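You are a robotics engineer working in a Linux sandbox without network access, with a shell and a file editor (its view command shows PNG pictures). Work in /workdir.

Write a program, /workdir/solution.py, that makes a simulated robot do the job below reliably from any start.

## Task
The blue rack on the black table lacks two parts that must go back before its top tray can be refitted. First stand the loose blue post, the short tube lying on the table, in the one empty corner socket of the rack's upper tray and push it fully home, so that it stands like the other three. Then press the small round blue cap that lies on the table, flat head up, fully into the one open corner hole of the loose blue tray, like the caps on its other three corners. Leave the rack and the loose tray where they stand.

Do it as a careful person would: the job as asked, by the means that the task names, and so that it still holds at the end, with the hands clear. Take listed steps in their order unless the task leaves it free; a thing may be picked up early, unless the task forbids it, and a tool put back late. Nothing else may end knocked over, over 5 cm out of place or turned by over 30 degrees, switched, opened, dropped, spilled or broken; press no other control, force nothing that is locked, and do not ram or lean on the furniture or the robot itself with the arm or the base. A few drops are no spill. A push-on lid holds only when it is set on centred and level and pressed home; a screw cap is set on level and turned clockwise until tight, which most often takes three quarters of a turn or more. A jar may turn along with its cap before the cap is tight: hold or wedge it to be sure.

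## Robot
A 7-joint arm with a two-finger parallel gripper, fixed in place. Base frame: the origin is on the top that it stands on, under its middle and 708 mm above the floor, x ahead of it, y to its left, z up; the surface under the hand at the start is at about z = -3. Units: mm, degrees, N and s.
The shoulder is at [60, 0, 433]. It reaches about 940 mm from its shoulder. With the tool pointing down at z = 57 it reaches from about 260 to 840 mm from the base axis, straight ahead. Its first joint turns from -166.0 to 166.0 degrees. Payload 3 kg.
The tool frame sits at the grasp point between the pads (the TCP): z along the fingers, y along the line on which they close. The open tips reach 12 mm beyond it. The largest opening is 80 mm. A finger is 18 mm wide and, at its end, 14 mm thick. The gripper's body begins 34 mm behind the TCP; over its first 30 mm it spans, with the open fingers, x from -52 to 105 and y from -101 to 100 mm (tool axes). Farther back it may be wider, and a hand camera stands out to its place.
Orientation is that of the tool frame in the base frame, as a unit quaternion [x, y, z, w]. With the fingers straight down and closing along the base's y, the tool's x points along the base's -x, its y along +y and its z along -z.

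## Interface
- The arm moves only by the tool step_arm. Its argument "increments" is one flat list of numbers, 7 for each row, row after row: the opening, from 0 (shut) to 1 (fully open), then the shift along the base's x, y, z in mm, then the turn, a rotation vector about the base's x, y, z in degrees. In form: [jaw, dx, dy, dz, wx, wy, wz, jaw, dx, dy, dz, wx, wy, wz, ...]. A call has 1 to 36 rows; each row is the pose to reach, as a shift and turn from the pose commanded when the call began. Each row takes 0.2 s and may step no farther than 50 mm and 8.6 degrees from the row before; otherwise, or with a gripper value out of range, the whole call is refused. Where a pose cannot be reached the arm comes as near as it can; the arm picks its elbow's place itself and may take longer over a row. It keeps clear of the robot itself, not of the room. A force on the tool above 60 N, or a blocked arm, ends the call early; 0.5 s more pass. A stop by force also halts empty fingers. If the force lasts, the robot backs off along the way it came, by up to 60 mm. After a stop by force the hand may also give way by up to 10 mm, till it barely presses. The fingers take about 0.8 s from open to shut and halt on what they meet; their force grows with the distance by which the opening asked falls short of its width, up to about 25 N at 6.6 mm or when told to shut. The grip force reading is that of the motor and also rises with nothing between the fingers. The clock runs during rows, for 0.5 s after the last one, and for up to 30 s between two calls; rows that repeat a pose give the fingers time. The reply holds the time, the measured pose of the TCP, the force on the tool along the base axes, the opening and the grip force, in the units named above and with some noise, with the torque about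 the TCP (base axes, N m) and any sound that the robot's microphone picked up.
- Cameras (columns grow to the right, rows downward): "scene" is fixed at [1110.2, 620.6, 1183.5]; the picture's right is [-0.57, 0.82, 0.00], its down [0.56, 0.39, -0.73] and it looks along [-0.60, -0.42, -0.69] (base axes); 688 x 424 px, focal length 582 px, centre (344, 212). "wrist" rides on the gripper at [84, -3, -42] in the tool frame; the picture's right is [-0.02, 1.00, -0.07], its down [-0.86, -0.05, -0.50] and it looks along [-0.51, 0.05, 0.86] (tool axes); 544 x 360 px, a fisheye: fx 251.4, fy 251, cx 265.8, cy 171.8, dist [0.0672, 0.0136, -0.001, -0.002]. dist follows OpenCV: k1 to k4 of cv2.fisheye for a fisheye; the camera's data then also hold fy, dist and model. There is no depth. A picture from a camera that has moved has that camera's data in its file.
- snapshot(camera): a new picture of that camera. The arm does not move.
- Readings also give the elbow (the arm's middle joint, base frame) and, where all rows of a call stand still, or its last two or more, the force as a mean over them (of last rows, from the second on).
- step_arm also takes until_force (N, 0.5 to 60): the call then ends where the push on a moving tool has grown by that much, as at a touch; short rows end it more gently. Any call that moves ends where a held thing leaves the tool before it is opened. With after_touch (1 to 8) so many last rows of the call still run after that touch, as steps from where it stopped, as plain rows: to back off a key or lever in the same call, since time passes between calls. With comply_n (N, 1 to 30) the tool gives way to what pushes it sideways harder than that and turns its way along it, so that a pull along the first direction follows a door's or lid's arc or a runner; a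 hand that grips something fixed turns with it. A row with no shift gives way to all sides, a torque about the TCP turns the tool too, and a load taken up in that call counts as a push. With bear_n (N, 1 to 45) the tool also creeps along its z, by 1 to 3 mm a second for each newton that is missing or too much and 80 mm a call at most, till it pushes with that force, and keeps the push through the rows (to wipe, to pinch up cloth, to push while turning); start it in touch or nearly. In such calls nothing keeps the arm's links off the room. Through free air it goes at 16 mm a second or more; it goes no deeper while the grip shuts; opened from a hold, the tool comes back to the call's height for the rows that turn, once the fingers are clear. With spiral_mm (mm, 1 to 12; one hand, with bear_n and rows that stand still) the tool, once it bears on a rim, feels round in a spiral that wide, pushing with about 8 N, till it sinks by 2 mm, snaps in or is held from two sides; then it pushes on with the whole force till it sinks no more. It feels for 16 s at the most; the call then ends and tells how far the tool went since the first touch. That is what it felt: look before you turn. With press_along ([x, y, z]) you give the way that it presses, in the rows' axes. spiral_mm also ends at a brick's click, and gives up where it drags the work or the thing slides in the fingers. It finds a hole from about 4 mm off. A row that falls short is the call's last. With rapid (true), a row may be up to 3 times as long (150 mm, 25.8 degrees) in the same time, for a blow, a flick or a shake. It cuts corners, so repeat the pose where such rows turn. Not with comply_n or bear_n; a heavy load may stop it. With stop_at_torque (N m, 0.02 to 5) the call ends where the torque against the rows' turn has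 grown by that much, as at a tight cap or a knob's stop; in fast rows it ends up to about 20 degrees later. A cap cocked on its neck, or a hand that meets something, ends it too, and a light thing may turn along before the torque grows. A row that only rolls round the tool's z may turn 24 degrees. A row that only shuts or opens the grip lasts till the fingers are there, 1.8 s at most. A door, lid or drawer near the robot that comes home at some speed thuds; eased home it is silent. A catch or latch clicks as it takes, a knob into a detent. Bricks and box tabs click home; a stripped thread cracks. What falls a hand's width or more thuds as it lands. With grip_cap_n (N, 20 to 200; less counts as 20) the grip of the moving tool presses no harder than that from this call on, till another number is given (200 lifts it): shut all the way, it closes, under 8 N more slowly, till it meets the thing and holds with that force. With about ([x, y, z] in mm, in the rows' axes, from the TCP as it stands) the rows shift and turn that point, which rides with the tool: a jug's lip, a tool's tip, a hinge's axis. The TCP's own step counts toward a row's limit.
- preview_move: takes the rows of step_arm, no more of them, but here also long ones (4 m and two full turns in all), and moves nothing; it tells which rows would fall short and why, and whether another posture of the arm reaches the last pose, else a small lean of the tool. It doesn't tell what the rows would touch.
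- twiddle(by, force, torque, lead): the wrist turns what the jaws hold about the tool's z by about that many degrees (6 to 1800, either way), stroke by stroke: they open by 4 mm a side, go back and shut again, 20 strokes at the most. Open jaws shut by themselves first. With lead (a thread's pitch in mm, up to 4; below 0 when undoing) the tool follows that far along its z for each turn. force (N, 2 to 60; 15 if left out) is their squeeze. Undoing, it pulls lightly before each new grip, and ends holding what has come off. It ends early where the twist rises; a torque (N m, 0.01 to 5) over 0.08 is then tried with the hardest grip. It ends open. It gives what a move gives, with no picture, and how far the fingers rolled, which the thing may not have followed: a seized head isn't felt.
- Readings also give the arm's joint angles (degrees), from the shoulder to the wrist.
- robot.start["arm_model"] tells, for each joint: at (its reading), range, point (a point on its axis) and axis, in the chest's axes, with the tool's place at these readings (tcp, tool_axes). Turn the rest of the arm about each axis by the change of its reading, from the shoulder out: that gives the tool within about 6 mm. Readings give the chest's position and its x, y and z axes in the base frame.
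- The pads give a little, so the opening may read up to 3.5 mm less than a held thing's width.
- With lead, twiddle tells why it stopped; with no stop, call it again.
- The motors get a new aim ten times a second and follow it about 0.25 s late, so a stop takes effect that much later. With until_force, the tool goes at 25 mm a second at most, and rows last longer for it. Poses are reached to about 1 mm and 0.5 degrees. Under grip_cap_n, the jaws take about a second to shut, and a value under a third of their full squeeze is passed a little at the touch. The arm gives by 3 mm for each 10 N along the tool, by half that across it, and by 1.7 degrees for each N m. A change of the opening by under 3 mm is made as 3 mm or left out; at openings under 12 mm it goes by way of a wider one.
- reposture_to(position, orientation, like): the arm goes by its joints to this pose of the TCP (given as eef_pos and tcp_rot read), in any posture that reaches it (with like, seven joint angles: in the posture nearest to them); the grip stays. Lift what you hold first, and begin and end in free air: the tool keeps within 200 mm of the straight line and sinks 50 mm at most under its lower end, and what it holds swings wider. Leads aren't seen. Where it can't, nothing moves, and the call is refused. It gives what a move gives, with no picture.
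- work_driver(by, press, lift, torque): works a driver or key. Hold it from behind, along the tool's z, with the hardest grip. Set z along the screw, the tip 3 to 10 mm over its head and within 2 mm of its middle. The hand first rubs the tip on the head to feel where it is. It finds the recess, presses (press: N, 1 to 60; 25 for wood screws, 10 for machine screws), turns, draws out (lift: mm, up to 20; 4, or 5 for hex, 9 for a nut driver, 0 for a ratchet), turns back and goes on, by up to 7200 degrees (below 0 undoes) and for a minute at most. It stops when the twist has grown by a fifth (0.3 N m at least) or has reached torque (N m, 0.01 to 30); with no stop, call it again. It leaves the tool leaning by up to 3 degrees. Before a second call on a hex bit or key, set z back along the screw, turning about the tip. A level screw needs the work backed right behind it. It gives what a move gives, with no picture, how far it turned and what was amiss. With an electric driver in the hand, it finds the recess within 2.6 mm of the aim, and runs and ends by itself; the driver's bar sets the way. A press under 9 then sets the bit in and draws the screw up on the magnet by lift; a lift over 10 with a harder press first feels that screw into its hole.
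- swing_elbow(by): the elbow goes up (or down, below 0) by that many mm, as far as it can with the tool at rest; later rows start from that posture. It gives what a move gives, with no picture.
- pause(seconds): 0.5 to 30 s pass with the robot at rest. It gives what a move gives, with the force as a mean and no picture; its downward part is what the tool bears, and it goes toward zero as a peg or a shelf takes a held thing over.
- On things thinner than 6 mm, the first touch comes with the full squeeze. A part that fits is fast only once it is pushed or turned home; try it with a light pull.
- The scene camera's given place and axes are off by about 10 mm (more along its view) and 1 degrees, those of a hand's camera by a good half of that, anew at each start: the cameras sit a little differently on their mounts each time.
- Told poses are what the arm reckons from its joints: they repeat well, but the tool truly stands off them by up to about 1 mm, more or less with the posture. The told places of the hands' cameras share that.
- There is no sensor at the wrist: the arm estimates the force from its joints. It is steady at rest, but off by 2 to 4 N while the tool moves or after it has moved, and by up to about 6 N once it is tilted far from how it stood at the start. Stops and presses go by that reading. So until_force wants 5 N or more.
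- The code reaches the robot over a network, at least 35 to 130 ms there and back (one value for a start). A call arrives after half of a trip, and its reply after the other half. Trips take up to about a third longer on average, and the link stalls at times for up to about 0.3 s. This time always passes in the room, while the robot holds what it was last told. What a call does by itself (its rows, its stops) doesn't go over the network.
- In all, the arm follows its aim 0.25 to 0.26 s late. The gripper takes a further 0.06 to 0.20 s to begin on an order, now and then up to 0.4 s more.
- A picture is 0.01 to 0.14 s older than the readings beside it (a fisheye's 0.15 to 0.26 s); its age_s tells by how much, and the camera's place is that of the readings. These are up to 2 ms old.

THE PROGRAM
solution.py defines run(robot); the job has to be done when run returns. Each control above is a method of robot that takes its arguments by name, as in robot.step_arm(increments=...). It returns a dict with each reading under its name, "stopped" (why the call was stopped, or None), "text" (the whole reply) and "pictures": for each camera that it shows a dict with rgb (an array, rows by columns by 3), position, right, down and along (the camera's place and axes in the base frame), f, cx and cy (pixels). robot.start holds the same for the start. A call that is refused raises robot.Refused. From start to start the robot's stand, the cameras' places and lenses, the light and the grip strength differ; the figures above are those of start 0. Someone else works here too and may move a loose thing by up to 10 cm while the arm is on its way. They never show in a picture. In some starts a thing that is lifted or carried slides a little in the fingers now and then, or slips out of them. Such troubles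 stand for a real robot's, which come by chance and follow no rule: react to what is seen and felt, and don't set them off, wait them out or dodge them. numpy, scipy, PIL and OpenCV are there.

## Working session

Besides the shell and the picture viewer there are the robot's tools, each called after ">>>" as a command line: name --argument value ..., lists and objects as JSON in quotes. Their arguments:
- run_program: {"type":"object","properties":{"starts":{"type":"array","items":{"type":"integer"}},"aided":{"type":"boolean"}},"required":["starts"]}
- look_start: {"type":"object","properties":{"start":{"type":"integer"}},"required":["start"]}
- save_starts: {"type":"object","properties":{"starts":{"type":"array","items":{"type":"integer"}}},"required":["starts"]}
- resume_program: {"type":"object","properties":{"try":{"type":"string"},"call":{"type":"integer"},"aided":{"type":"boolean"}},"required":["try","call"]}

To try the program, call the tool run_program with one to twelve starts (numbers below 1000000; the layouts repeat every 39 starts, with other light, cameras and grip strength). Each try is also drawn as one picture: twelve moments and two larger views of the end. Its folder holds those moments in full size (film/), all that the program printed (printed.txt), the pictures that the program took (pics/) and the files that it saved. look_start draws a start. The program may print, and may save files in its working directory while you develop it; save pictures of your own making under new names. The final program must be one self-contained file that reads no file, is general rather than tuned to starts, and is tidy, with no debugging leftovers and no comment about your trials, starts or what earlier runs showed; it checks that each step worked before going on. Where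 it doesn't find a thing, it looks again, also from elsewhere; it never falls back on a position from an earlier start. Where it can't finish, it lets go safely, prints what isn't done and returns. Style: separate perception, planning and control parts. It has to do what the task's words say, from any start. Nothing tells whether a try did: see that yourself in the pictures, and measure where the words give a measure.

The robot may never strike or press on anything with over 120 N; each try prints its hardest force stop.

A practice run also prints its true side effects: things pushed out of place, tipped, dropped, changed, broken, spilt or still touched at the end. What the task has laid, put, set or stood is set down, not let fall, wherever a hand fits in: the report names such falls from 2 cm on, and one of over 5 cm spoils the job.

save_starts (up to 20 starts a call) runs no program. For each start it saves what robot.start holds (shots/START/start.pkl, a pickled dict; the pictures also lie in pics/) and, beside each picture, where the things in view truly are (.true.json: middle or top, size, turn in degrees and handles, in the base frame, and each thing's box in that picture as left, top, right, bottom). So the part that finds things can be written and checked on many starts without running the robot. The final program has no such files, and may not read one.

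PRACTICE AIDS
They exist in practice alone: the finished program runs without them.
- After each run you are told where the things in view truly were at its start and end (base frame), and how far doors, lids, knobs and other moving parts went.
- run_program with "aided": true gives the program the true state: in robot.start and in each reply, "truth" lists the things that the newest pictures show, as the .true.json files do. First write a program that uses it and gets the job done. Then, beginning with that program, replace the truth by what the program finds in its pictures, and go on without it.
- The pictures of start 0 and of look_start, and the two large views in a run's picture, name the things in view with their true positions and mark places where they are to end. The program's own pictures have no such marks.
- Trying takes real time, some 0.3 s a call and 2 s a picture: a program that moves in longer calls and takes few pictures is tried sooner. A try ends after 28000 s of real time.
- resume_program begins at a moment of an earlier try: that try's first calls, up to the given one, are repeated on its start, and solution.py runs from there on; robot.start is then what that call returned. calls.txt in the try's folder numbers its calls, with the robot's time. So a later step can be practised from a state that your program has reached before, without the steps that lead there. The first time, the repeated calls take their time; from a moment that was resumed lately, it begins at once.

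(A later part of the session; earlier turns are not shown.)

```bash
cd /workdir && ls && ls src dev runs | head -100 && wc -l src/* && cat src/0_head.py src/5_job.py
```

```text
__pycache__
dev
pics
runs
shots
solution.py
src
start0
dev:
build.sh
common.py
e1.py
e2.py
e3.py
e4.py
e5.py
e6.py
e7.py
ed.py
fits.py
kin.py
lib0.py
log.py
mont.py
nom.pkl
rep.py
src_old
t1.py
t10.py
t11.py
t12.py
t2.py
t3.py
t4.py
t5.py
t6.py
t7.py
t8.py
t9.py
tr.py
v2.py
view.py

runs:
003_start0
004_start0
005_start0
006_start0
007_start0
008_start0
010_start13
010_start17
010_start21
010_start28
011_start28
012_start17
013_start17
014_start0
014_start18
014_start21
015_start0
015_start18
015_start21

src:
0_head.py
1_coarse.py
2_fine.py
2_parts.py
3_plan.py
4_control.py
5_job.py
  119 src/0_head.py
  223 src/1_coarse.py
  168 src/2_fine.py
  101 src/2_parts.py
  326 src/3_plan.py
  104 src/4_control.py
  406 src/5_job.py
 1447 total
"""Refit the blue rack's missing post and the loose tray's missing cap.

Perception finds the parts in pictures, planning chooses grasps and arm
postures, control moves the arm, and the job ties them together and checks
each step. Units are mm, degrees and N, in the robot's base frame.
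"""
import copy
import heapq
from dataclasses import dataclass, replace
from functools import cached_property

import cv2
import numpy as np
from scipy.ndimage import gaussian_filter1d, map_coordinates
from scipy.optimize import least_squares, minimize
from scipy.spatial.transform import Rotation

# The parts.
CORNERS = np.array([[98.0, 150.0], [-98.0, 150.0], [-98.0, -150.0], [98.0, -150.0]])
TRAY_HEIGHT = 70.0
RACK_HEIGHT = 238.0
BOSS_RADIUS = 13.0
HOLE_RADIUS = 10.0
SOCKET_DEPTH = 14.0
POST_LENGTH = 126.0
POST_RADIUS = 9.9
CAP_RADIUS = 11.7
CAP_HEIGHT = 10.4
CAP_HEAD = 2.4

# The robot and its table.
TABLE_GUESS = -3.0
TIP_REACH = 12.0
FINGER_HALF_WIDTH = 9.0
MAX_GAP = 80.0

# The way of working.
ATTEMPTS = 5
SAFE_ROOM = 35.0
GRASP_GAP = 44.0
POST_GRIPS = (70.0, 78.0, 62.0, 54.0)
CAP_STICK_OUT = 3.0
TOUCH_FORCE = 6.0
PRESS_FORCE = 42.0
PART_LIKENESS = {"post": 0.6, "cap": 0.3}

UP = np.array([0.0, 0.0, 1.0])


class Setback(Exception):
    """A step did not work; the job may look again and repeat it."""


# --------------------------------------------------------------------------
# Geometry
# --------------------------------------------------------------------------

def unit(vectors):
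    vectors = np.asarray(vectors, float)
    return vectors / np.maximum(np.linalg.norm(vectors, axis=-1, keepdims=True), 1e-9)


def level(vector):
    return np.asarray(vector, float) * [1.0, 1.0, 0.0]


def at_height(point, z):
    return np.array([point[0], point[1], z])


def heading(angle):
    return np.array([np.cos(np.radians(angle)), np.sin(np.radians(angle)), 0.0])


def bearing(vector):
    return np.degrees(np.arctan2(vector[1], vector[0]))


def rotation(rotvec):
    return Rotation.from_rotvec(rotvec, degrees=True).as_matrix()


def rotvec(matrix):
    return Rotation.from_matrix(matrix).as_rotvec(degrees=True)


def angle_between(a, b):
    return np.degrees(np.arccos(np.clip(unit(a) @ unit(b), -1.0, 1.0)))


def hand_axes(side, lean=0.0):
    """Tool axes, fingers down, camera toward the bearing `side` and raised by `lean`."""
    across = heading(side - 90.0)
    return rotation(across * lean) @ np.column_stack([heading(side), across, -UP])


@dataclass
class Pose:
    position: np.ndarray
    axes: np.ndarray

    def to_base(self, points):
        return np.asarray(points) @ self.axes.T + self.position

    def to_local(self, points):
        return (np.asarray(points) - self.position) @ self.axes

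    def shifted(self, shift):
        return Pose(self.position + shift, self.axes)

    def inverse(self):
        return Pose(self.to_local(np.zeros(3)), self.axes.T)

    def lines_up_with(self, other):
        """Whether the other pose lies nearly plumb over or under this one, turned alike."""
        return (np.linalg.norm(level(self.position - other.position)) < 12
                and np.linalg.norm(rotvec(self.axes @ other.axes.T)) < 8)


# --------------------------------------------------------------------------
# The job: moving about and looking
# --------------------------------------------------------------------------

class Worker:
    """The arm with its cameras, and what it has learnt about the work place."""

    # The hand's turn and lean, the camera's distance, and where the target is in the picture.
    CALIBRATION_VIEWS = ((-80, -15, 150, (0, -22)), (-80, 15, 125, (0, 10)),
                         (0, 15, 135, (-28, 0)), (90, 15, 135, (28, 0)),
                         (170, 10, 125, (0, 8)), (170, -10, 220, (0, -18)))

    def __init__(self, robot):
        self.arm = Arm(robot)
        told, tool = View(robot.start["pictures"]["wrist"]).told, self.arm.pose
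        self.camera = Pose(tool.to_local(told.position), tool.axes.T @ told.axes)
        self.mount = np.zeros(6)
        self.layout = None
        self.overview = None
        self.held_post = None

    def planner(self, with_load=True):
        points = hand_points(self.arm.gap, self.held_post if with_load else None)
        return Planner(self.arm.kinematics, self.layout, self.arm.joints, points)

    def travel(self, goal):
        for stop in self.planner().route(goal):
            self.arm.swing(stop)

    def look(self):
        view = View(self.arm.picture("wrist")).mounted(self.mount)
        view.fingers = [self.arm.pose.to_base(finger) for finger in fingers(self.arm.gap)]
        return view

    def look_at(self, target, turn, lean, distance, aside=(0, 0)):
        """A view from `turn` degrees round from the robot's side, or None if there is no room."""
        axes = hand_axes(bearing(self.arm.kinematics.toward_base(target)) + turn, lean)
        stop = self.planner().viewpoint(self.camera, target, axes, distance, aside)
        if stop is None:
            return None
        self.travel(stop)
        return self.look()

    def covers(self, view):
        return self.layout.rack.solids() + self.layout.tray.solids() + view.fingers

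    def find_layout(self):
        """Find the rack and the loose tray, and bring the hand out over the open table."""
        for shift in ((0, 0, 0), (0, 0, 60), (0, 100, 0), (0, -200, 0)):
            if any(shift):
                self.arm.step(np.array(shift), stride=5.0, until_force=10)
            for camera in ("scene", "wrist"):
                if shelves := find_shelves(View(self.arm.picture(camera)), TABLE_GUESS):
                    self.layout = Layout(TABLE_GUESS, *shelves)
                    if self.layout.before_rack(self.arm.pose.position) < 150:
                        self.arm.move(self.arm.pose.shifted(100 * self.planner().way_out()))
                    return
        raise Setback("the rack and the loose tray were not found")

    def survey(self):
        """Look down on the table between the rack and the loose tray, and refit them both."""
        if self.layout is None:
            self.find_layout()
        self.arm.set_gap(MAX_GAP)
        layout = self.layout
        across = bearing(layout.rack.top - layout.tray.top) + 90
        turn = across - bearing(self.arm.kinematics.toward_base(layout.work_spot))
        view = self.look_at(layout.work_spot, (turn + 90) % 180 - 90, 26, 500)
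        if view is None:
            raise Setback("the hand cannot get over the table")
        fits = [search_shelf(view, shelf.top, shelf.height, 120.0, shelf.yaw + np.arange(-30, 31, 10))
                for shelf in (layout.rack, layout.tray)]
        note("shelves", [score for score, _ in fits])
        if min(score for score, _ in fits) < 0.45:
            self.layout = None
            raise Setback("the rack and the loose tray are not where they seemed to be")
        self.layout = replace(layout, rack=fits[0][1], tray=fits[1][1])
        self.overview = view

    def find_open_corner(self, shelf):
        """The number of a shelf's open corner, its hole, and the hole's edges."""
        corners = shelf.corners()
        darkness = np.array([corner_darkness(self.overview, corner) for corner in corners])
        note("darkness", darkness * 100)
        for index in np.argsort(-darkness):
            for turn in (-60, 30):
                if view := self.look_at(corners[index], turn, 8, 250):
                    likeness, hole = spot_hole(view, Hole(corners[index], shelf.outward(index)), 25)
                    hole, edges = fit_hole(view, hole)
                    note("corner", index, likeness, edges.agreement(hole), shape=hole, edges=edges)
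                    if likeness > 0.15 and edges.agreement(hole) > 0.6:
                        return index, hole, edges
        raise Setback("no open corner was found")

    def measure_socket(self):
        """Look at the rack's empty socket from all round, which also shows how the camera sits."""
        vacant, socket, edges = self.find_open_corner(self.layout.rack)
        self.layout = replace(self.layout, vacant=vacant)
        sightings = [edges]
        for viewpoint in self.CALIBRATION_VIEWS:
            if view := self.look_at(socket.centre, *viewpoint):
                likeness, hole = spot_hole(view, socket, 4 + 16 / len(sightings))
                hole, edges = fit_hole(view, hole)
                note("socket", likeness, edges.agreement(hole), shape=hole, edges=edges)
                if edges.agreement(hole) > 0.6:
                    sightings.append(edges)
                    self.mount, socket = calibrate(sightings, socket)
        sightings = [Edges(edges.view.mounted(self.mount), socket, 2.5) for edges in sightings]
        self.mount, socket = calibrate(sightings, socket)
        note("calibrated", self.mount, [edges.agreement(socket) for edges in sightings], shape=socket)
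        if sum(edges.agreement(socket) > 0.6 for edges in sightings) < 5:
            self.mount = np.zeros(6)
            raise Setback("the views of the socket do not agree")
        self.layout = replace(self.layout, rack=self.layout.rack.pinned(vacant, socket.centre))
        return socket

    def find_loose(self, spot, name):
        """Where a part lies on the table: from the overview, or else from other places."""
        middle = self.layout.work_spot
        likeness, part = spot(self.overview, middle, 350, self.covers(self.overview))
        note("find", name, likeness, shape=part)
        places = [middle + 200 * heading(angle) for angle in range(0, 360, 60)] + [middle]
        while likeness < PART_LIKENESS[name]:
            if not places:
                raise Setback(f"the {name} was not found")
            place = places.pop()
            if self.layout.before_rack(place) > 60 and (view := self.look_at(place, 0, 15, 330)):
                likeness, part = spot(view, place, 300, self.covers(view))
                note("find", name, likeness, shape=part)
        return part

    def touch_table(self, goal):
        """Lower the upright fingers to the table at a pose, which gives the table's height."""
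        arm = self.arm
        start = Pose(at_height(goal.position, self.layout.table + TIP_REACH + 32), goal.axes)
        arm.settle(start, tolerance=0.8)
        if arm.feel_down(22, 10, stride=4.0) or not arm.feel_down(22, TOUCH_FORCE):
            raise Setback("the fingers did not come down on the table")
        self.layout = self.layout.on_table_at(arm.height - TIP_REACH)

    def press(self, top, force):
        """Press down with the shut fingers near a point; returns the height that they find."""
        self.arm.set_gap(0)
        self.travel(self.planner().over(top, 40))
        self.arm.move(Pose(top + UP * (TIP_REACH + 16), self.arm.pose.axes))
        touched = self.arm.feel_down(26 + force / 3, force)
        height = self.arm.height - TIP_REACH
        self.arm.rise(50)
        note("pressed", height - top[2], self.arm.reading["contact_force"])
        return height if touched else -np.inf

    def peck(self, mouth, offsets, force, depth):
        """Lower what the hand holds around a pose until it sinks by `depth`; tells if it did."""
        arm = self.arm
        for offset in offsets:
            arm.settle(mouth.shifted(offset + UP * 5))
            touched = arm.feel_down(5 + SOCKET_DEPTH + 8, force)
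            sunk = mouth.position[2] - arm.height
            note("peck", offset, sunk, arm.reading["contact_force"])
            if not touched:
                raise Setback("there is nothing under the hand")
            if sunk > depth:
                return True
            arm.rise(sunk + 5)
        return False

    def lay_down(self, pose):
        """Set what the hand holds down on the table at a pose, and let go."""
        self.travel(self.planner().best_approach([pose], 70)[1])
        self.arm.move(pose.shifted(UP * 30))
        self.arm.feel_down(36, TOUCH_FORCE, stride=2.0)
        self.arm.set_gap(GRASP_GAP)
        self.held_post = None
        self.arm.rise(70)


# --------------------------------------------------------------------------
# The job: its two steps
# --------------------------------------------------------------------------

class PostStep:
    """Stands the loose post in the rack's empty socket."""

    aim = "standing the post in the rack's empty socket"

    def __init__(self, worker):
        self.worker, self.arm = worker, worker.arm
        self.socket = None
        self.taken_from = None
        self.placed = False

    def attempt(self):
        if not self.placed:
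            self.worker.survey()
            self.socket = self.socket or self.worker.measure_socket()
            self.pick(self.worker.find_loose(spot_post, "post"))
            self.insert()
        self.push_home()

    def pick(self, post):
        worker, arm = self.worker, self.arm
        arm.set_gap(GRASP_GAP)
        for _ in range(4):
            grip, stop = worker.planner().post_grasp(post, 70)
            worker.travel(stop)
            view = worker.look()
            near = at_height(post.centre, worker.layout.table)
            likeness, post = spot_post(view, near, 120, worker.covers(view))
            post, edges = fit_lying_post(view, post)
            note("post", likeness, edges.agreement(post), grip, shape=post, edges=edges)
            if likeness < PART_LIKENESS["post"] or edges.agreement(post) < 0.5:
                raise Setback("the post is not where it was seen")
            if grip.pose(post).lines_up_with(stop.pose):
                break
        else:
            raise Setback("the post does not lie still")
        worker.touch_table(grip.pose(post))
        self.taken_from = arm.pose
        arm.set_gap(0)
        if abs(arm.gap - 2 * POST_RADIUS) > 4:
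            arm.set_gap(GRASP_GAP)
            raise Setback("the fingers missed the post")
        self.gauge_camera(grip)
        arm.rise(70)

    def gauge_camera(self, grip):
        """While the gripped post lies on the table its depth is known; set the camera's by it."""
        worker = self.worker
        foot = np.array([grip.distance, 0.0, TIP_REACH - POST_RADIUS])
        worker.held_post = HeldPost(foot, np.array([-1.0, 0.0, 0.0]), shown=grip.distance - 18)
        self.measure_grip()
        seen, axes = worker.held_post.foot, worker.camera.axes[:, ::2]
        shift = np.linalg.solve(axes[1:], (foot - seen)[1:])
        note("gauge", shift)
        worker.mount[:3:2] += shift
        worker.held_post.foot = seen + axes @ shift

    def measure_grip(self):
        """See how the post lies in the fingers."""
        worker, arm = self.worker, self.arm
        view = worker.look()
        if not arm.holds_something:
            raise Setback("the post slipped out of the fingers")
        post, edges = fit_held_post(view, worker.held_post.carried(arm.pose), arm.pose)
        note("held", edges.agreement(post), post.carried(arm.pose.inverse()), shape=post, edges=edges)
        if edges.agreement(post, 1.5) < 0.5:
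            raise Setback("the post has shifted too far in the fingers")
        worker.held_post = post.carried(arm.pose.inverse())

    def insert(self):
        worker, arm = self.worker, self.arm
        stop = worker.planner(with_load=False).post_insertion(worker.held_post, self.socket, 60)
        side = bearing(-stop.pose.axes[:, 2])
        worker.travel(stop)
        self.measure_grip()
        for count in (1, 7, 19):
            arm.move(upright_pose(worker.held_post, self.socket, side).shifted(UP * 16))
            self.measure_grip()
            mouth = upright_pose(worker.held_post, self.socket, side)
            if worker.peck(mouth, search_pattern(side, 1.4, count), 18, 5.0):
                break
        else:
            self.socket = None
            raise Setback("the post does not go into the socket")
        arm.set_gap(GRASP_GAP)
        self.placed, worker.held_post = True, None
        worker.layout = replace(worker.layout, vacant=None)
        arm.move(arm.pose.shifted(70 * heading(side)))

    def push_home(self):
        home = self.socket.centre + UP * (POST_LENGTH - SOCKET_DEPTH)
        excess = self.worker.press(home, PRESS_FORCE) - home[2]
        if excess < -8:
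            self.placed, self.socket = False, None
            raise Setback("the post is not in the socket")
        if excess > 2:
            raise Setback("the post is not fully home")


class CapStep:
    """Presses the loose cap into the loose tray's open hole."""

    aim = "pressing the cap into the loose tray's open hole"

    def __init__(self, worker):
        self.worker, self.arm = worker, worker.arm
        self.hole = None
        self.taken_from = None
        self.placed = False

    def attempt(self):
        if not self.placed:
            self.worker.survey()
            self.hole = self.hole or self.measure_hole()
            self.pick(self.worker.find_loose(spot_cap, "cap"))
            self.insert()
        self.push_home()

    def measure_hole(self):
        """The open hole: its height by touch, and its place as seen from where the cap will be."""
        worker = self.worker
        corner, hole, _ = worker.find_open_corner(worker.layout.tray)
        height = worker.press(hole.centre, TOUCH_FORCE)
        if abs(height - hole.centre[2]) > 8:
            raise Setback("the tray's corner is not where it was seen")
        self.arm.set_gap(GRASP_GAP)
        view = worker.look()
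        likeness, hole = spot_hole(view, replace(hole, centre=at_height(hole.centre, height)), 8)
        hole, edges = fit_hole(view, hole)
        note("hole", likeness, edges.agreement(hole), shape=hole, edges=edges)
        if edges.agreement(hole) < 0.6:
            raise Setback("the open hole was not seen clearly")
        worker.layout = replace(worker.layout, tray=worker.layout.tray.pinned(corner, hole.centre))
        return hole

    def pick(self, cap):
        worker, arm = self.worker, self.arm
        arm.set_gap(GRASP_GAP)
        for _ in range(4):
            stop = worker.planner().over(cap.centre, 50)
            worker.travel(stop)
            view = worker.look()
            near = at_height(cap.centre, worker.layout.table)
            likeness, cap = spot_cap(view, near, 120, worker.covers(view))
            cap, edges = fit_cap(view, cap)
            note("cap", likeness, edges.agreement(cap), shape=cap, edges=edges)
            if likeness < PART_LIKENESS["cap"] or edges.agreement(cap) < 0.5:
                raise Setback("the cap is not where it was seen")
            grasp = Pose(cap.centre, stop.pose.axes)
            if grasp.lines_up_with(stop.pose):
                break
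        else:
            raise Setback("the cap does not lie still")
        worker.touch_table(grasp)
        height = worker.layout.table + TIP_REACH + CAP_STICK_OUT
        arm.settle(Pose(at_height(cap.centre, height), grasp.axes))
        self.taken_from = arm.pose
        arm.set_gap(0)
        if abs(arm.gap - 2 * CAP_RADIUS) > 4:
            arm.set_gap(GRASP_GAP)
            raise Setback("the fingers missed the cap")
        worker.look()
        arm.rise(60)
        worker.look()

    def insert(self):
        worker, arm = self.worker, self.arm
        stop = worker.planner().over(self.hole.centre, 40)
        worker.travel(stop)
        worker.look()
        if not arm.holds_something:
            raise Setback("the cap slipped out of the fingers")
        mouth = Pose(self.hole.centre + UP * (TIP_REACH + 2 * CAP_STICK_OUT), stop.pose.axes)
        offsets = search_pattern(bearing(mouth.axes[:, 0]), 1.4, 19)
        if not worker.peck(mouth, offsets, 12, 2 * CAP_STICK_OUT - 1.3):
            self.hole = None
            raise Setback("the cap does not go into the hole")
        worker.look()
        arm.set_gap(GRASP_GAP)
        self.placed = True
        arm.rise(50)
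        worker.look()

    def push_home(self):
        home = self.hole.centre + UP * CAP_HEAD
        excess = self.worker.press(home, PRESS_FORCE) - home[2]
        self.arm.set_gap(GRASP_GAP)
        self.worker.look()
        if excess > 1.2:
            raise Setback("the cap is not fully home")


def clear_hand(worker, step):
    """After a setback: lift the hand, and put what it holds back where it was taken from."""
    arm = worker.arm
    if not arm.holds_something:
        worker.held_post = None
    if worker.layout and worker.planner().room(arm.pose) < SAFE_ROOM:
        arm.rise(50)
    if arm.holds_something:
        worker.lay_down(step.taken_from)


def carry_out(worker, step):
    """Try a step until it works; tells whether it did."""
    for attempt in range(ATTEMPTS + 1):
        try:
            if attempt:
                clear_hand(worker, step)
            if attempt < ATTEMPTS:
                step.attempt()
                return True
        except Setback as setback:
            print(f"Setback in {step.aim}: {setback}.")
    return False


def run(robot):
    worker = Worker(robot)
    steps = [PostStep(worker), CapStep(worker)]
    while steps and carry_out(worker, steps[0]):
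        steps.pop(0)
    for step in steps:
        print(f"Not done: {step.aim}.")
    if not steps:
        print("The post and the cap are home.")
```

```bash
cd /workdir && cat src/3_plan.py src/4_control.py
```

```text
# --------------------------------------------------------------------------
# Planning: free room
# --------------------------------------------------------------------------

def box_points(low, high, spacing=18.0):
    ticks = [np.linspace(a, b, int(np.ceil((b - a) / spacing)) + 1) for a, b in zip(low, high)]
    return np.stack(np.meshgrid(*ticks), axis=-1).reshape(-1, 3)


# The gripper's body, its plug, its camera and the wrist, in tool axes.
BODY_POINTS = np.vstack([box_points((-28, -101, -95), (28, 101, -34)),
                         box_points((-52, -25, -95), (-28, 25, -34)),
                         box_points((28, -28, -85), (110, 28, -34)),
                         box_points((-42, -42, -290), (42, 42, -95), 28.0)])
WRIST_RADIUS = 58.0


def fingers(gap):
    finger = box_points((-FINGER_HALF_WIDTH, gap / 2, -34),
                        (FINGER_HALF_WIDTH, gap / 2 + 16, TIP_REACH), 9.0)
    return [finger, finger * [1, -1, 1]]


def hand_points(gap, post=None):
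    """Points that stand for the hand and for a post that it holds, in tool axes."""
    load = [np.linspace(post.foot, post.head, 8)] if post else []
    return np.vstack([BODY_POINTS, *fingers(gap), *load])


@dataclass
class Block:
    """An upright box that stands on the table: the pose of its top and its half widths."""
    top: Pose
    half: tuple

    def distance(self, points):
        local = self.top.to_local(points)
        beyond = np.column_stack([abs(local[:, :2]) - self.half, local[:, 2]])
        outside = np.linalg.norm(np.maximum(beyond, 0), axis=1)
        return (outside + np.minimum(beyond.max(axis=1), 0)).min()


ROBOT_STAND = Block(Pose(np.array([-35.0, 45.0, 100.0]), np.eye(3)), (185.0, 177.0))


@dataclass(frozen=True)
class Layout:
    """The table's height, the rack, the loose tray and the rack's corner that has no post."""
    table: float
    rack: Shelf
    tray: Shelf
    vacant: int = None

    @cached_property
    def blocks(self):
        shelves = [Block(shelf.frame, CORNERS[0] + BOSS_RADIUS)
                   for shelf in (self.rack, self.tray)]
        posts = [Block(Pose(corner + UP * (POST_LENGTH - SOCKET_DEPTH), np.eye(3)), (10, 10))
                 for index, corner in enumerate(self.rack.corners()) if index != self.vacant]
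        return shelves + posts + [ROBOT_STAND]

    @cached_property
    def rack_front(self):
        """The middle and outward normal of the rack's side that faces the loose tray."""
        corners = self.rack.corners()
        middles = (corners + np.roll(corners, 1, axis=0)) / 2
        normals = unit(middles - self.rack.top)
        side = np.argmax(normals @ (self.tray.top - self.rack.top))
        return middles[side], normals[side]

    @property
    def work_spot(self):
        return at_height((self.rack.top + self.tray.top) / 2, self.table)

    def clearance(self, points):
        return min(block.distance(points) for block in self.blocks)

    def before_rack(self, point):
        """How far a point keeps from the room beside and behind the rack, which is not surveyed."""
        middle, normal = self.rack_front
        return (point - middle) @ normal

    def on_table_at(self, table):
        rack, tray = (replace(shelf, top=shelf.top + UP * (table - self.table))
                      for shelf in (self.rack, self.tray))
        return replace(self, table=table, rack=rack, tray=tray)


# --------------------------------------------------------------------------
# Planning: postures, routes, viewpoints and grasps
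# --------------------------------------------------------------------------

class Kinematics:
    """The arm's model."""

    def __init__(self, start):
        model = start["arm_model"]
        chest = Pose(np.array(start["chest position"]), np.array(start["chest axes"]).T)
        self.home = np.array(model["at"])
        self.low, self.high = np.array(model["range"]).T
        self.pivots = chest.to_base(model["point"])
        self.axes = unit(model["axis"]) @ chest.axes.T
        self.cross = np.array([np.cross(np.eye(3), axis) for axis in self.axes])
        self.tool = Pose(chest.to_base(model["tcp"]), chest.axes @ np.array(model["tool_axes"]).T)

    def forward(self, joints):
        """The tool's pose, the elbow's place and three points across the wrist."""
        angles = np.radians(joints - self.home)[:, None, None]
        turns = (np.eye(3) + np.sin(angles) * self.cross
                 + (1 - np.cos(angles)) * self.cross @ self.cross)
        links = [Pose(np.zeros(3), np.eye(3))]
        for turn, pivot in zip(turns, self.pivots):
            axes = links[-1].axes @ turn
            links.append(Pose(links[-1].to_base(pivot) - axes @ pivot, axes))
        tool = Pose(links[7].to_base(self.tool.position), links[7].axes @ self.tool.axes)
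        wrist = self.pivots[5] + np.outer([-70, 0, 70], self.axes[5])
        return tool, links[3].to_base(self.pivots[3]), links[5].to_base(wrist)

    def margins(self, joints):
        return np.minimum(joints - self.low, self.high - joints)

    def toward_base(self, point):
        return unit(level(self.pivots[0] - point))


@dataclass
class Stop:
    """A tool pose, the joints that give it, and how awkward that posture is."""
    pose: Pose
    joints: np.ndarray
    cost: float = 0.0

    @property
    def reachable(self):
        return np.isfinite(self.cost)


def tightness(room):
    return np.maximum(25 - room, 0) ** 2 / 100


class Planner:
    """Plans from the arm's present joints, for a layout and the points that move with the hand."""

    def __init__(self, kinematics, layout, joints, points):
        self.kinematics, self.layout, self.joints, self.points = kinematics, layout, joints, points

    def solve(self, pose, seed, near, pull):
        """A posture off the joints' limits, with the elbow high and before the rack."""
        arm = self.kinematics

        def residuals(joints):
            tool, elbow, _ = arm.forward(joints)
            return np.concatenate([
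                tool.position - pose.position, 200 * (tool.axes - pose.axes).ravel(),
                np.maximum(24 - arm.margins(joints), 0) / 7, (joints - near) * pull,
                [(800 - elbow[2]) / 300, max(170 - self.layout.before_rack(elbow), 0) / 30]])

        fit = least_squares(residuals, np.clip(seed, arm.low + 1, arm.high - 1),
                            bounds=(arm.low, arm.high), ftol=1e-3, max_nfev=60)
        room = self.wrist_room(arm.forward(fit.x)[2])
        if np.linalg.norm(fit.fun[:12]) > 2 or arm.margins(fit.x).min() < 3 or room < 5:
            return Stop(pose, fit.x, np.inf)
        return Stop(pose, fit.x, fit.cost + tightness(room))

    def posture(self, pose):
        """The best of all postures for a pose."""
        facing = bearing(-self.kinematics.toward_base(pose.position))
        seeds = [self.joints] + [np.array([facing, 25, 0, 140, twist, 25, roll])
                                 for twist in (-90, 0, 90) for roll in (-130, 40)]
        return min((self.solve(pose, seed, self.joints, 1 / 150) for seed in seeds),
                   key=lambda stop: stop.cost)

    def beside(self, joints, pose):
        """The posture for a pose that is most like the given one."""
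        return self.solve(pose, joints, joints, 1 / 20)

    def above(self, stop, height):
        return self.beside(stop.joints, stop.pose.shifted(UP * height))

    def room(self, pose):
        swept = pose.to_base(self.points)
        return min(self.layout.clearance(swept), swept[:, 2].min() - self.layout.table)

    def wrist_room(self, wrist):
        return self.layout.clearance(wrist) - WRIST_RADIUS

    def is_clear(self, first, last, margin):
        """Whether the hand keeps its distance while the joints run from one stop to another."""
        count = 3 + int(abs(last.joints - first.joints).max() / 2.5)
        sweep = map(self.kinematics.forward, np.linspace(first.joints, last.joints, count))
        rooms = [min(self.room(tool), self.wrist_room(wrist)) for tool, _, wrist in sweep]
        return min(rooms) >= min(margin, rooms[0] - 4, rooms[-1] - 4)

    def halfway(self, first, last):
        joints = (first.joints + last.joints) / 2
        return Stop(self.kinematics.forward(joints)[0], joints)

    def waypoints(self, start, goal):
        """Free stops over both ends of a move, between them and over the open table."""
        between = (start.pose.position + goal.pose.position) / 2
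        spot = self.layout.work_spot
        spot = spot - 60 * self.kinematics.toward_base(spot)
        stops = []
        for like, own in ((start, start.pose.position), (self.halfway(start, goal), between),
                          (goal, goal.pose.position)):
            places = [own + UP * rise for rise in (40, 130, 260)]
            places += [spot + UP * rise for rise in (170, 320, 470)]
            poses = [Pose(place, like.pose.axes) for place in places]
            stops += [self.beside(like.joints, pose) for pose in poses
                      if self.room(pose) > SAFE_ROOM]
        return [stop for stop in stops
                if stop.reachable and self.kinematics.margins(stop.joints).min() > 8]

    def shortest_way(self, stops, margin):
        """The shortest clear way from the first of some stops to the last, or None."""
        queue, visited = [(0.0, (0,))], set()
        while queue:
            length, path = heapq.heappop(queue)
            last = stops[path[-1]]
            if path[-1] in visited or (visited and not self.is_clear(stops[path[-2]], last, margin)):
                continue
            if last is stops[-1]:
                return [stops[index] for index in path[1:]]
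            visited.add(path[-1])
            for index, stop in enumerate(stops):
                leg = 30 + np.linalg.norm(stop.joints - last.joints)
                heapq.heappush(queue, (length + leg, path + (index,)))
        return None

    def route(self, goal):
        """Stops that lead to the goal clear of the things on the table."""
        if not goal.reachable:
            raise Setback("a pose is out of the arm's reach")
        start = Stop(self.kinematics.forward(self.joints)[0], self.joints)
        if self.is_clear(start, goal, SAFE_ROOM):
            return [goal]
        stops = [start, *self.waypoints(start, goal), goal]
        way = self.shortest_way(stops, SAFE_ROOM) or self.shortest_way(stops, SAFE_ROOM / 2)
        if not way:
            raise Setback("there is no clear way for the arm")
        return way

    def way_out(self):
        """A level direction from the room beside the rack toward the open table."""
        middle, normal = self.layout.rack_front
        along = np.cross(UP, normal)
        return unit(normal - along * np.sign(along @ self.kinematics.toward_base(middle)))

    def viewpoint(self, camera, target, axes, distance, aside):
        """A free stop from which the hand camera sees the target `aside` (degrees), or None."""
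        sight = unit([*np.tan(np.radians(aside)), 1.0])
        for extra in (0, 30, 80, 160, 260):
            pose = Pose(target - axes @ camera.to_base(sight * (distance + extra)), axes)
            if self.room(pose) > 18 and (stop := self.posture(pose)).reachable:
                return stop
        return None

    def best_approach(self, poses, height, penalties=0.0):
        """Of some poses, the index of the one best reached from above, and the stop over it."""
        rooms = np.array([self.layout.clearance(pose.to_base(self.points)) for pose in poses])
        penalties = penalties + tightness(rooms)
        least, choice = np.inf, None
        for index in np.argsort(penalties):
            if rooms[index] > 2 and penalties[index] < least:
                low = self.posture(poses[index])
                high = self.above(low, height)
                if high.reachable and penalties[index] + low.cost < least:
                    least, choice = penalties[index] + low.cost, (index, high)
        if choice is None:
            raise Setback("there is no room for the hand")
        return choice

    def over(self, point, height):
        """The best stop with the fingertips pointing down at a point from some height."""
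        poses = [Pose(point + UP * (TIP_REACH + 10), hand_axes(side)) for side in range(0, 360, 30)]
        return self.best_approach(poses, height - 10)[1]

    def post_grasp(self, post, height):
        """The best grip on a lying post, and the stop above it."""
        grips = [PostGrip(axis, distance, skew) for axis in (post.axis, -post.axis)
                 for distance in POST_GRIPS for skew in (0, -20, 20)]
        penalties = np.array([abs(grip.distance - POST_GRIPS[0]) / 8 + abs(grip.skew) / 6
                              for grip in grips])
        index, stop = self.best_approach([grip.pose(post) for grip in grips], height, penalties)
        return grips[index], stop

    def post_insertion(self, held, socket, height):
        """The best stop outside the rack's corner that holds the post upright over the socket."""
        turns = np.arange(-45, 46, 15)
        poses = [upright_pose(held, socket, socket.outward + turn) for turn in turns]
        return self.best_approach(poses, height, abs(turns) / 90)[1]


@dataclass
class PostGrip:
    """A grip on a lying post: the way to its head, the distance from its foot, the hand's skew."""
    headward: np.ndarray
    distance: float
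    skew: float

    def orient(self, post):
        return post if post.axis @ self.headward > 0 else post.reversed()

    def pose(self, post):
        """Upright fingers with their tips on the table: deep in the pads the post stays put."""
        post = self.orient(post)
        place = post.foot + post.axis * self.distance + UP * (TIP_REACH - POST_RADIUS)
        return Pose(place, hand_axes(bearing(-post.axis) + self.skew))


def upright_pose(held, socket, side):
    """The tool pose that stands the held post on the socket's mouth, from the bearing `side`."""
    axes = hand_axes(side, -90.0)
    axis = axes @ held.axis
    axes = rotation(unit(np.cross(axis, UP)) * angle_between(axis, UP)) @ axes
    return Pose(socket.centre - axes @ held.foot, axes)


def search_pattern(side, spacing, count):
    """Level offsets around a spot, nearest first, reaching farthest along the bearing `side`."""
    cells = [(a + b / 2, b * 0.87) for a in range(-4, 5) for b in range(-4, 5)]
    cells.sort(key=lambda cell: np.hypot(cell[0], 1.2 * cell[1]))
    return [spacing * (a * heading(side) + b * heading(side + 90)) for a, b in cells[:count]]


# --------------------------------------------------------------------------
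# Control
# --------------------------------------------------------------------------

class Arm:
    """Moves the robot and keeps its last reading."""

    MAX_ROWS = 36

    def __init__(self, robot):
        self.robot = robot
        self.reading = robot.start
        self.kinematics = Kinematics(robot.start)
        self.opening = MAX_GAP

    @property
    def pose(self):
        return Pose(np.array(self.reading["eef_pos"], float),
                    Rotation.from_quat(self.reading["tcp_rot"]).as_matrix())

    @property
    def joints(self):
        return np.array(self.reading["joint angles"], float)

    @property
    def gap(self):
        return self.reading["finger_gap"]

    @property
    def height(self):
        return self.reading["eef_pos"][2]

    @property
    def holds_something(self):
        return self.opening == 0 and self.gap > 4

    def step(self, shift, turn=(0.0, 0.0, 0.0), stride=20.0, rest=0, **options):
        """Shift and turn the tool in even rows, then rest; tells why it was stopped, if it was."""
        change = np.concatenate([shift, turn])
        left = max(1, int(np.ceil(max(np.linalg.norm(shift) / stride, np.linalg.norm(turn) / 6))))
        change = change / left
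        while left:
            count = min(left, self.MAX_ROWS - rest)
            left -= count
            steps = list(range(1, count + 1)) + [count] * (0 if left else rest)
            rows = [[self.opening / MAX_GAP, *(change * step)] for step in steps]
            self.reading = self.robot.step_arm(increments=np.ravel(rows).tolist(), **options)
            if self.reading["stopped"]:
                break
        return self.reading["stopped"]

    def move(self, goal, stride=20.0, **options):
        """Go straight to a pose through free air."""
        here = self.pose
        stopped = self.step(goal.position - here.position, rotvec(goal.axes @ here.axes.T),
                            stride, **options)
        if stopped:
            raise Setback(f"the hand met something ({stopped})")
        if np.linalg.norm(goal.position - self.pose.position) > 10:
            raise Setback("the arm fell short of a pose")

    def settle(self, goal, tolerance=0.6):
        """Go to a pose and correct what the arm misses it by."""
        for _ in range(3):
            self.move(goal, rest=1)
            if np.linalg.norm(level(goal.position - self.pose.position)) < tolerance:
                break

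    def rise(self, distance):
        if stopped := self.step(UP * distance):
            raise Setback(f"the hand met something ({stopped})")

    def swing(self, stop, splits=2):
        """Go to a stop by the joints; where that is refused, in shorter legs or straight."""
        try:
            self.reading = self.robot.reposture_to(
                position=stop.pose.position.tolist(), like=stop.joints.tolist(),
                orientation=Rotation.from_matrix(stop.pose.axes).as_quat().tolist())
        except self.robot.Refused:
            if splits:
                joints = (self.joints + stop.joints) / 2
                self.swing(Stop(self.kinematics.forward(joints)[0], joints), splits - 1)
                self.swing(stop, splits - 1)
            else:
                self.move(stop.pose)
        if self.reading["stopped"]:
            raise Setback(f"the arm met something ({self.reading['stopped']})")

    def set_gap(self, gap):
        if gap != self.opening:
            self.opening = gap
            self.step(np.zeros(3))

    def feel_down(self, distance, force, stride=1.0):
        """Sink until the push has grown by `force`; tells whether it did."""
        stride = max(stride, distance / (self.MAX_ROWS - 1))
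        return bool(self.step(-UP * distance, stride=stride, until_force=force))

    def picture(self, camera):
        """A picture taken with the arm at rest."""
        self.reading = self.robot.pause(seconds=0.5)
        return self.robot.snapshot(camera=camera)["pictures"][camera]
```

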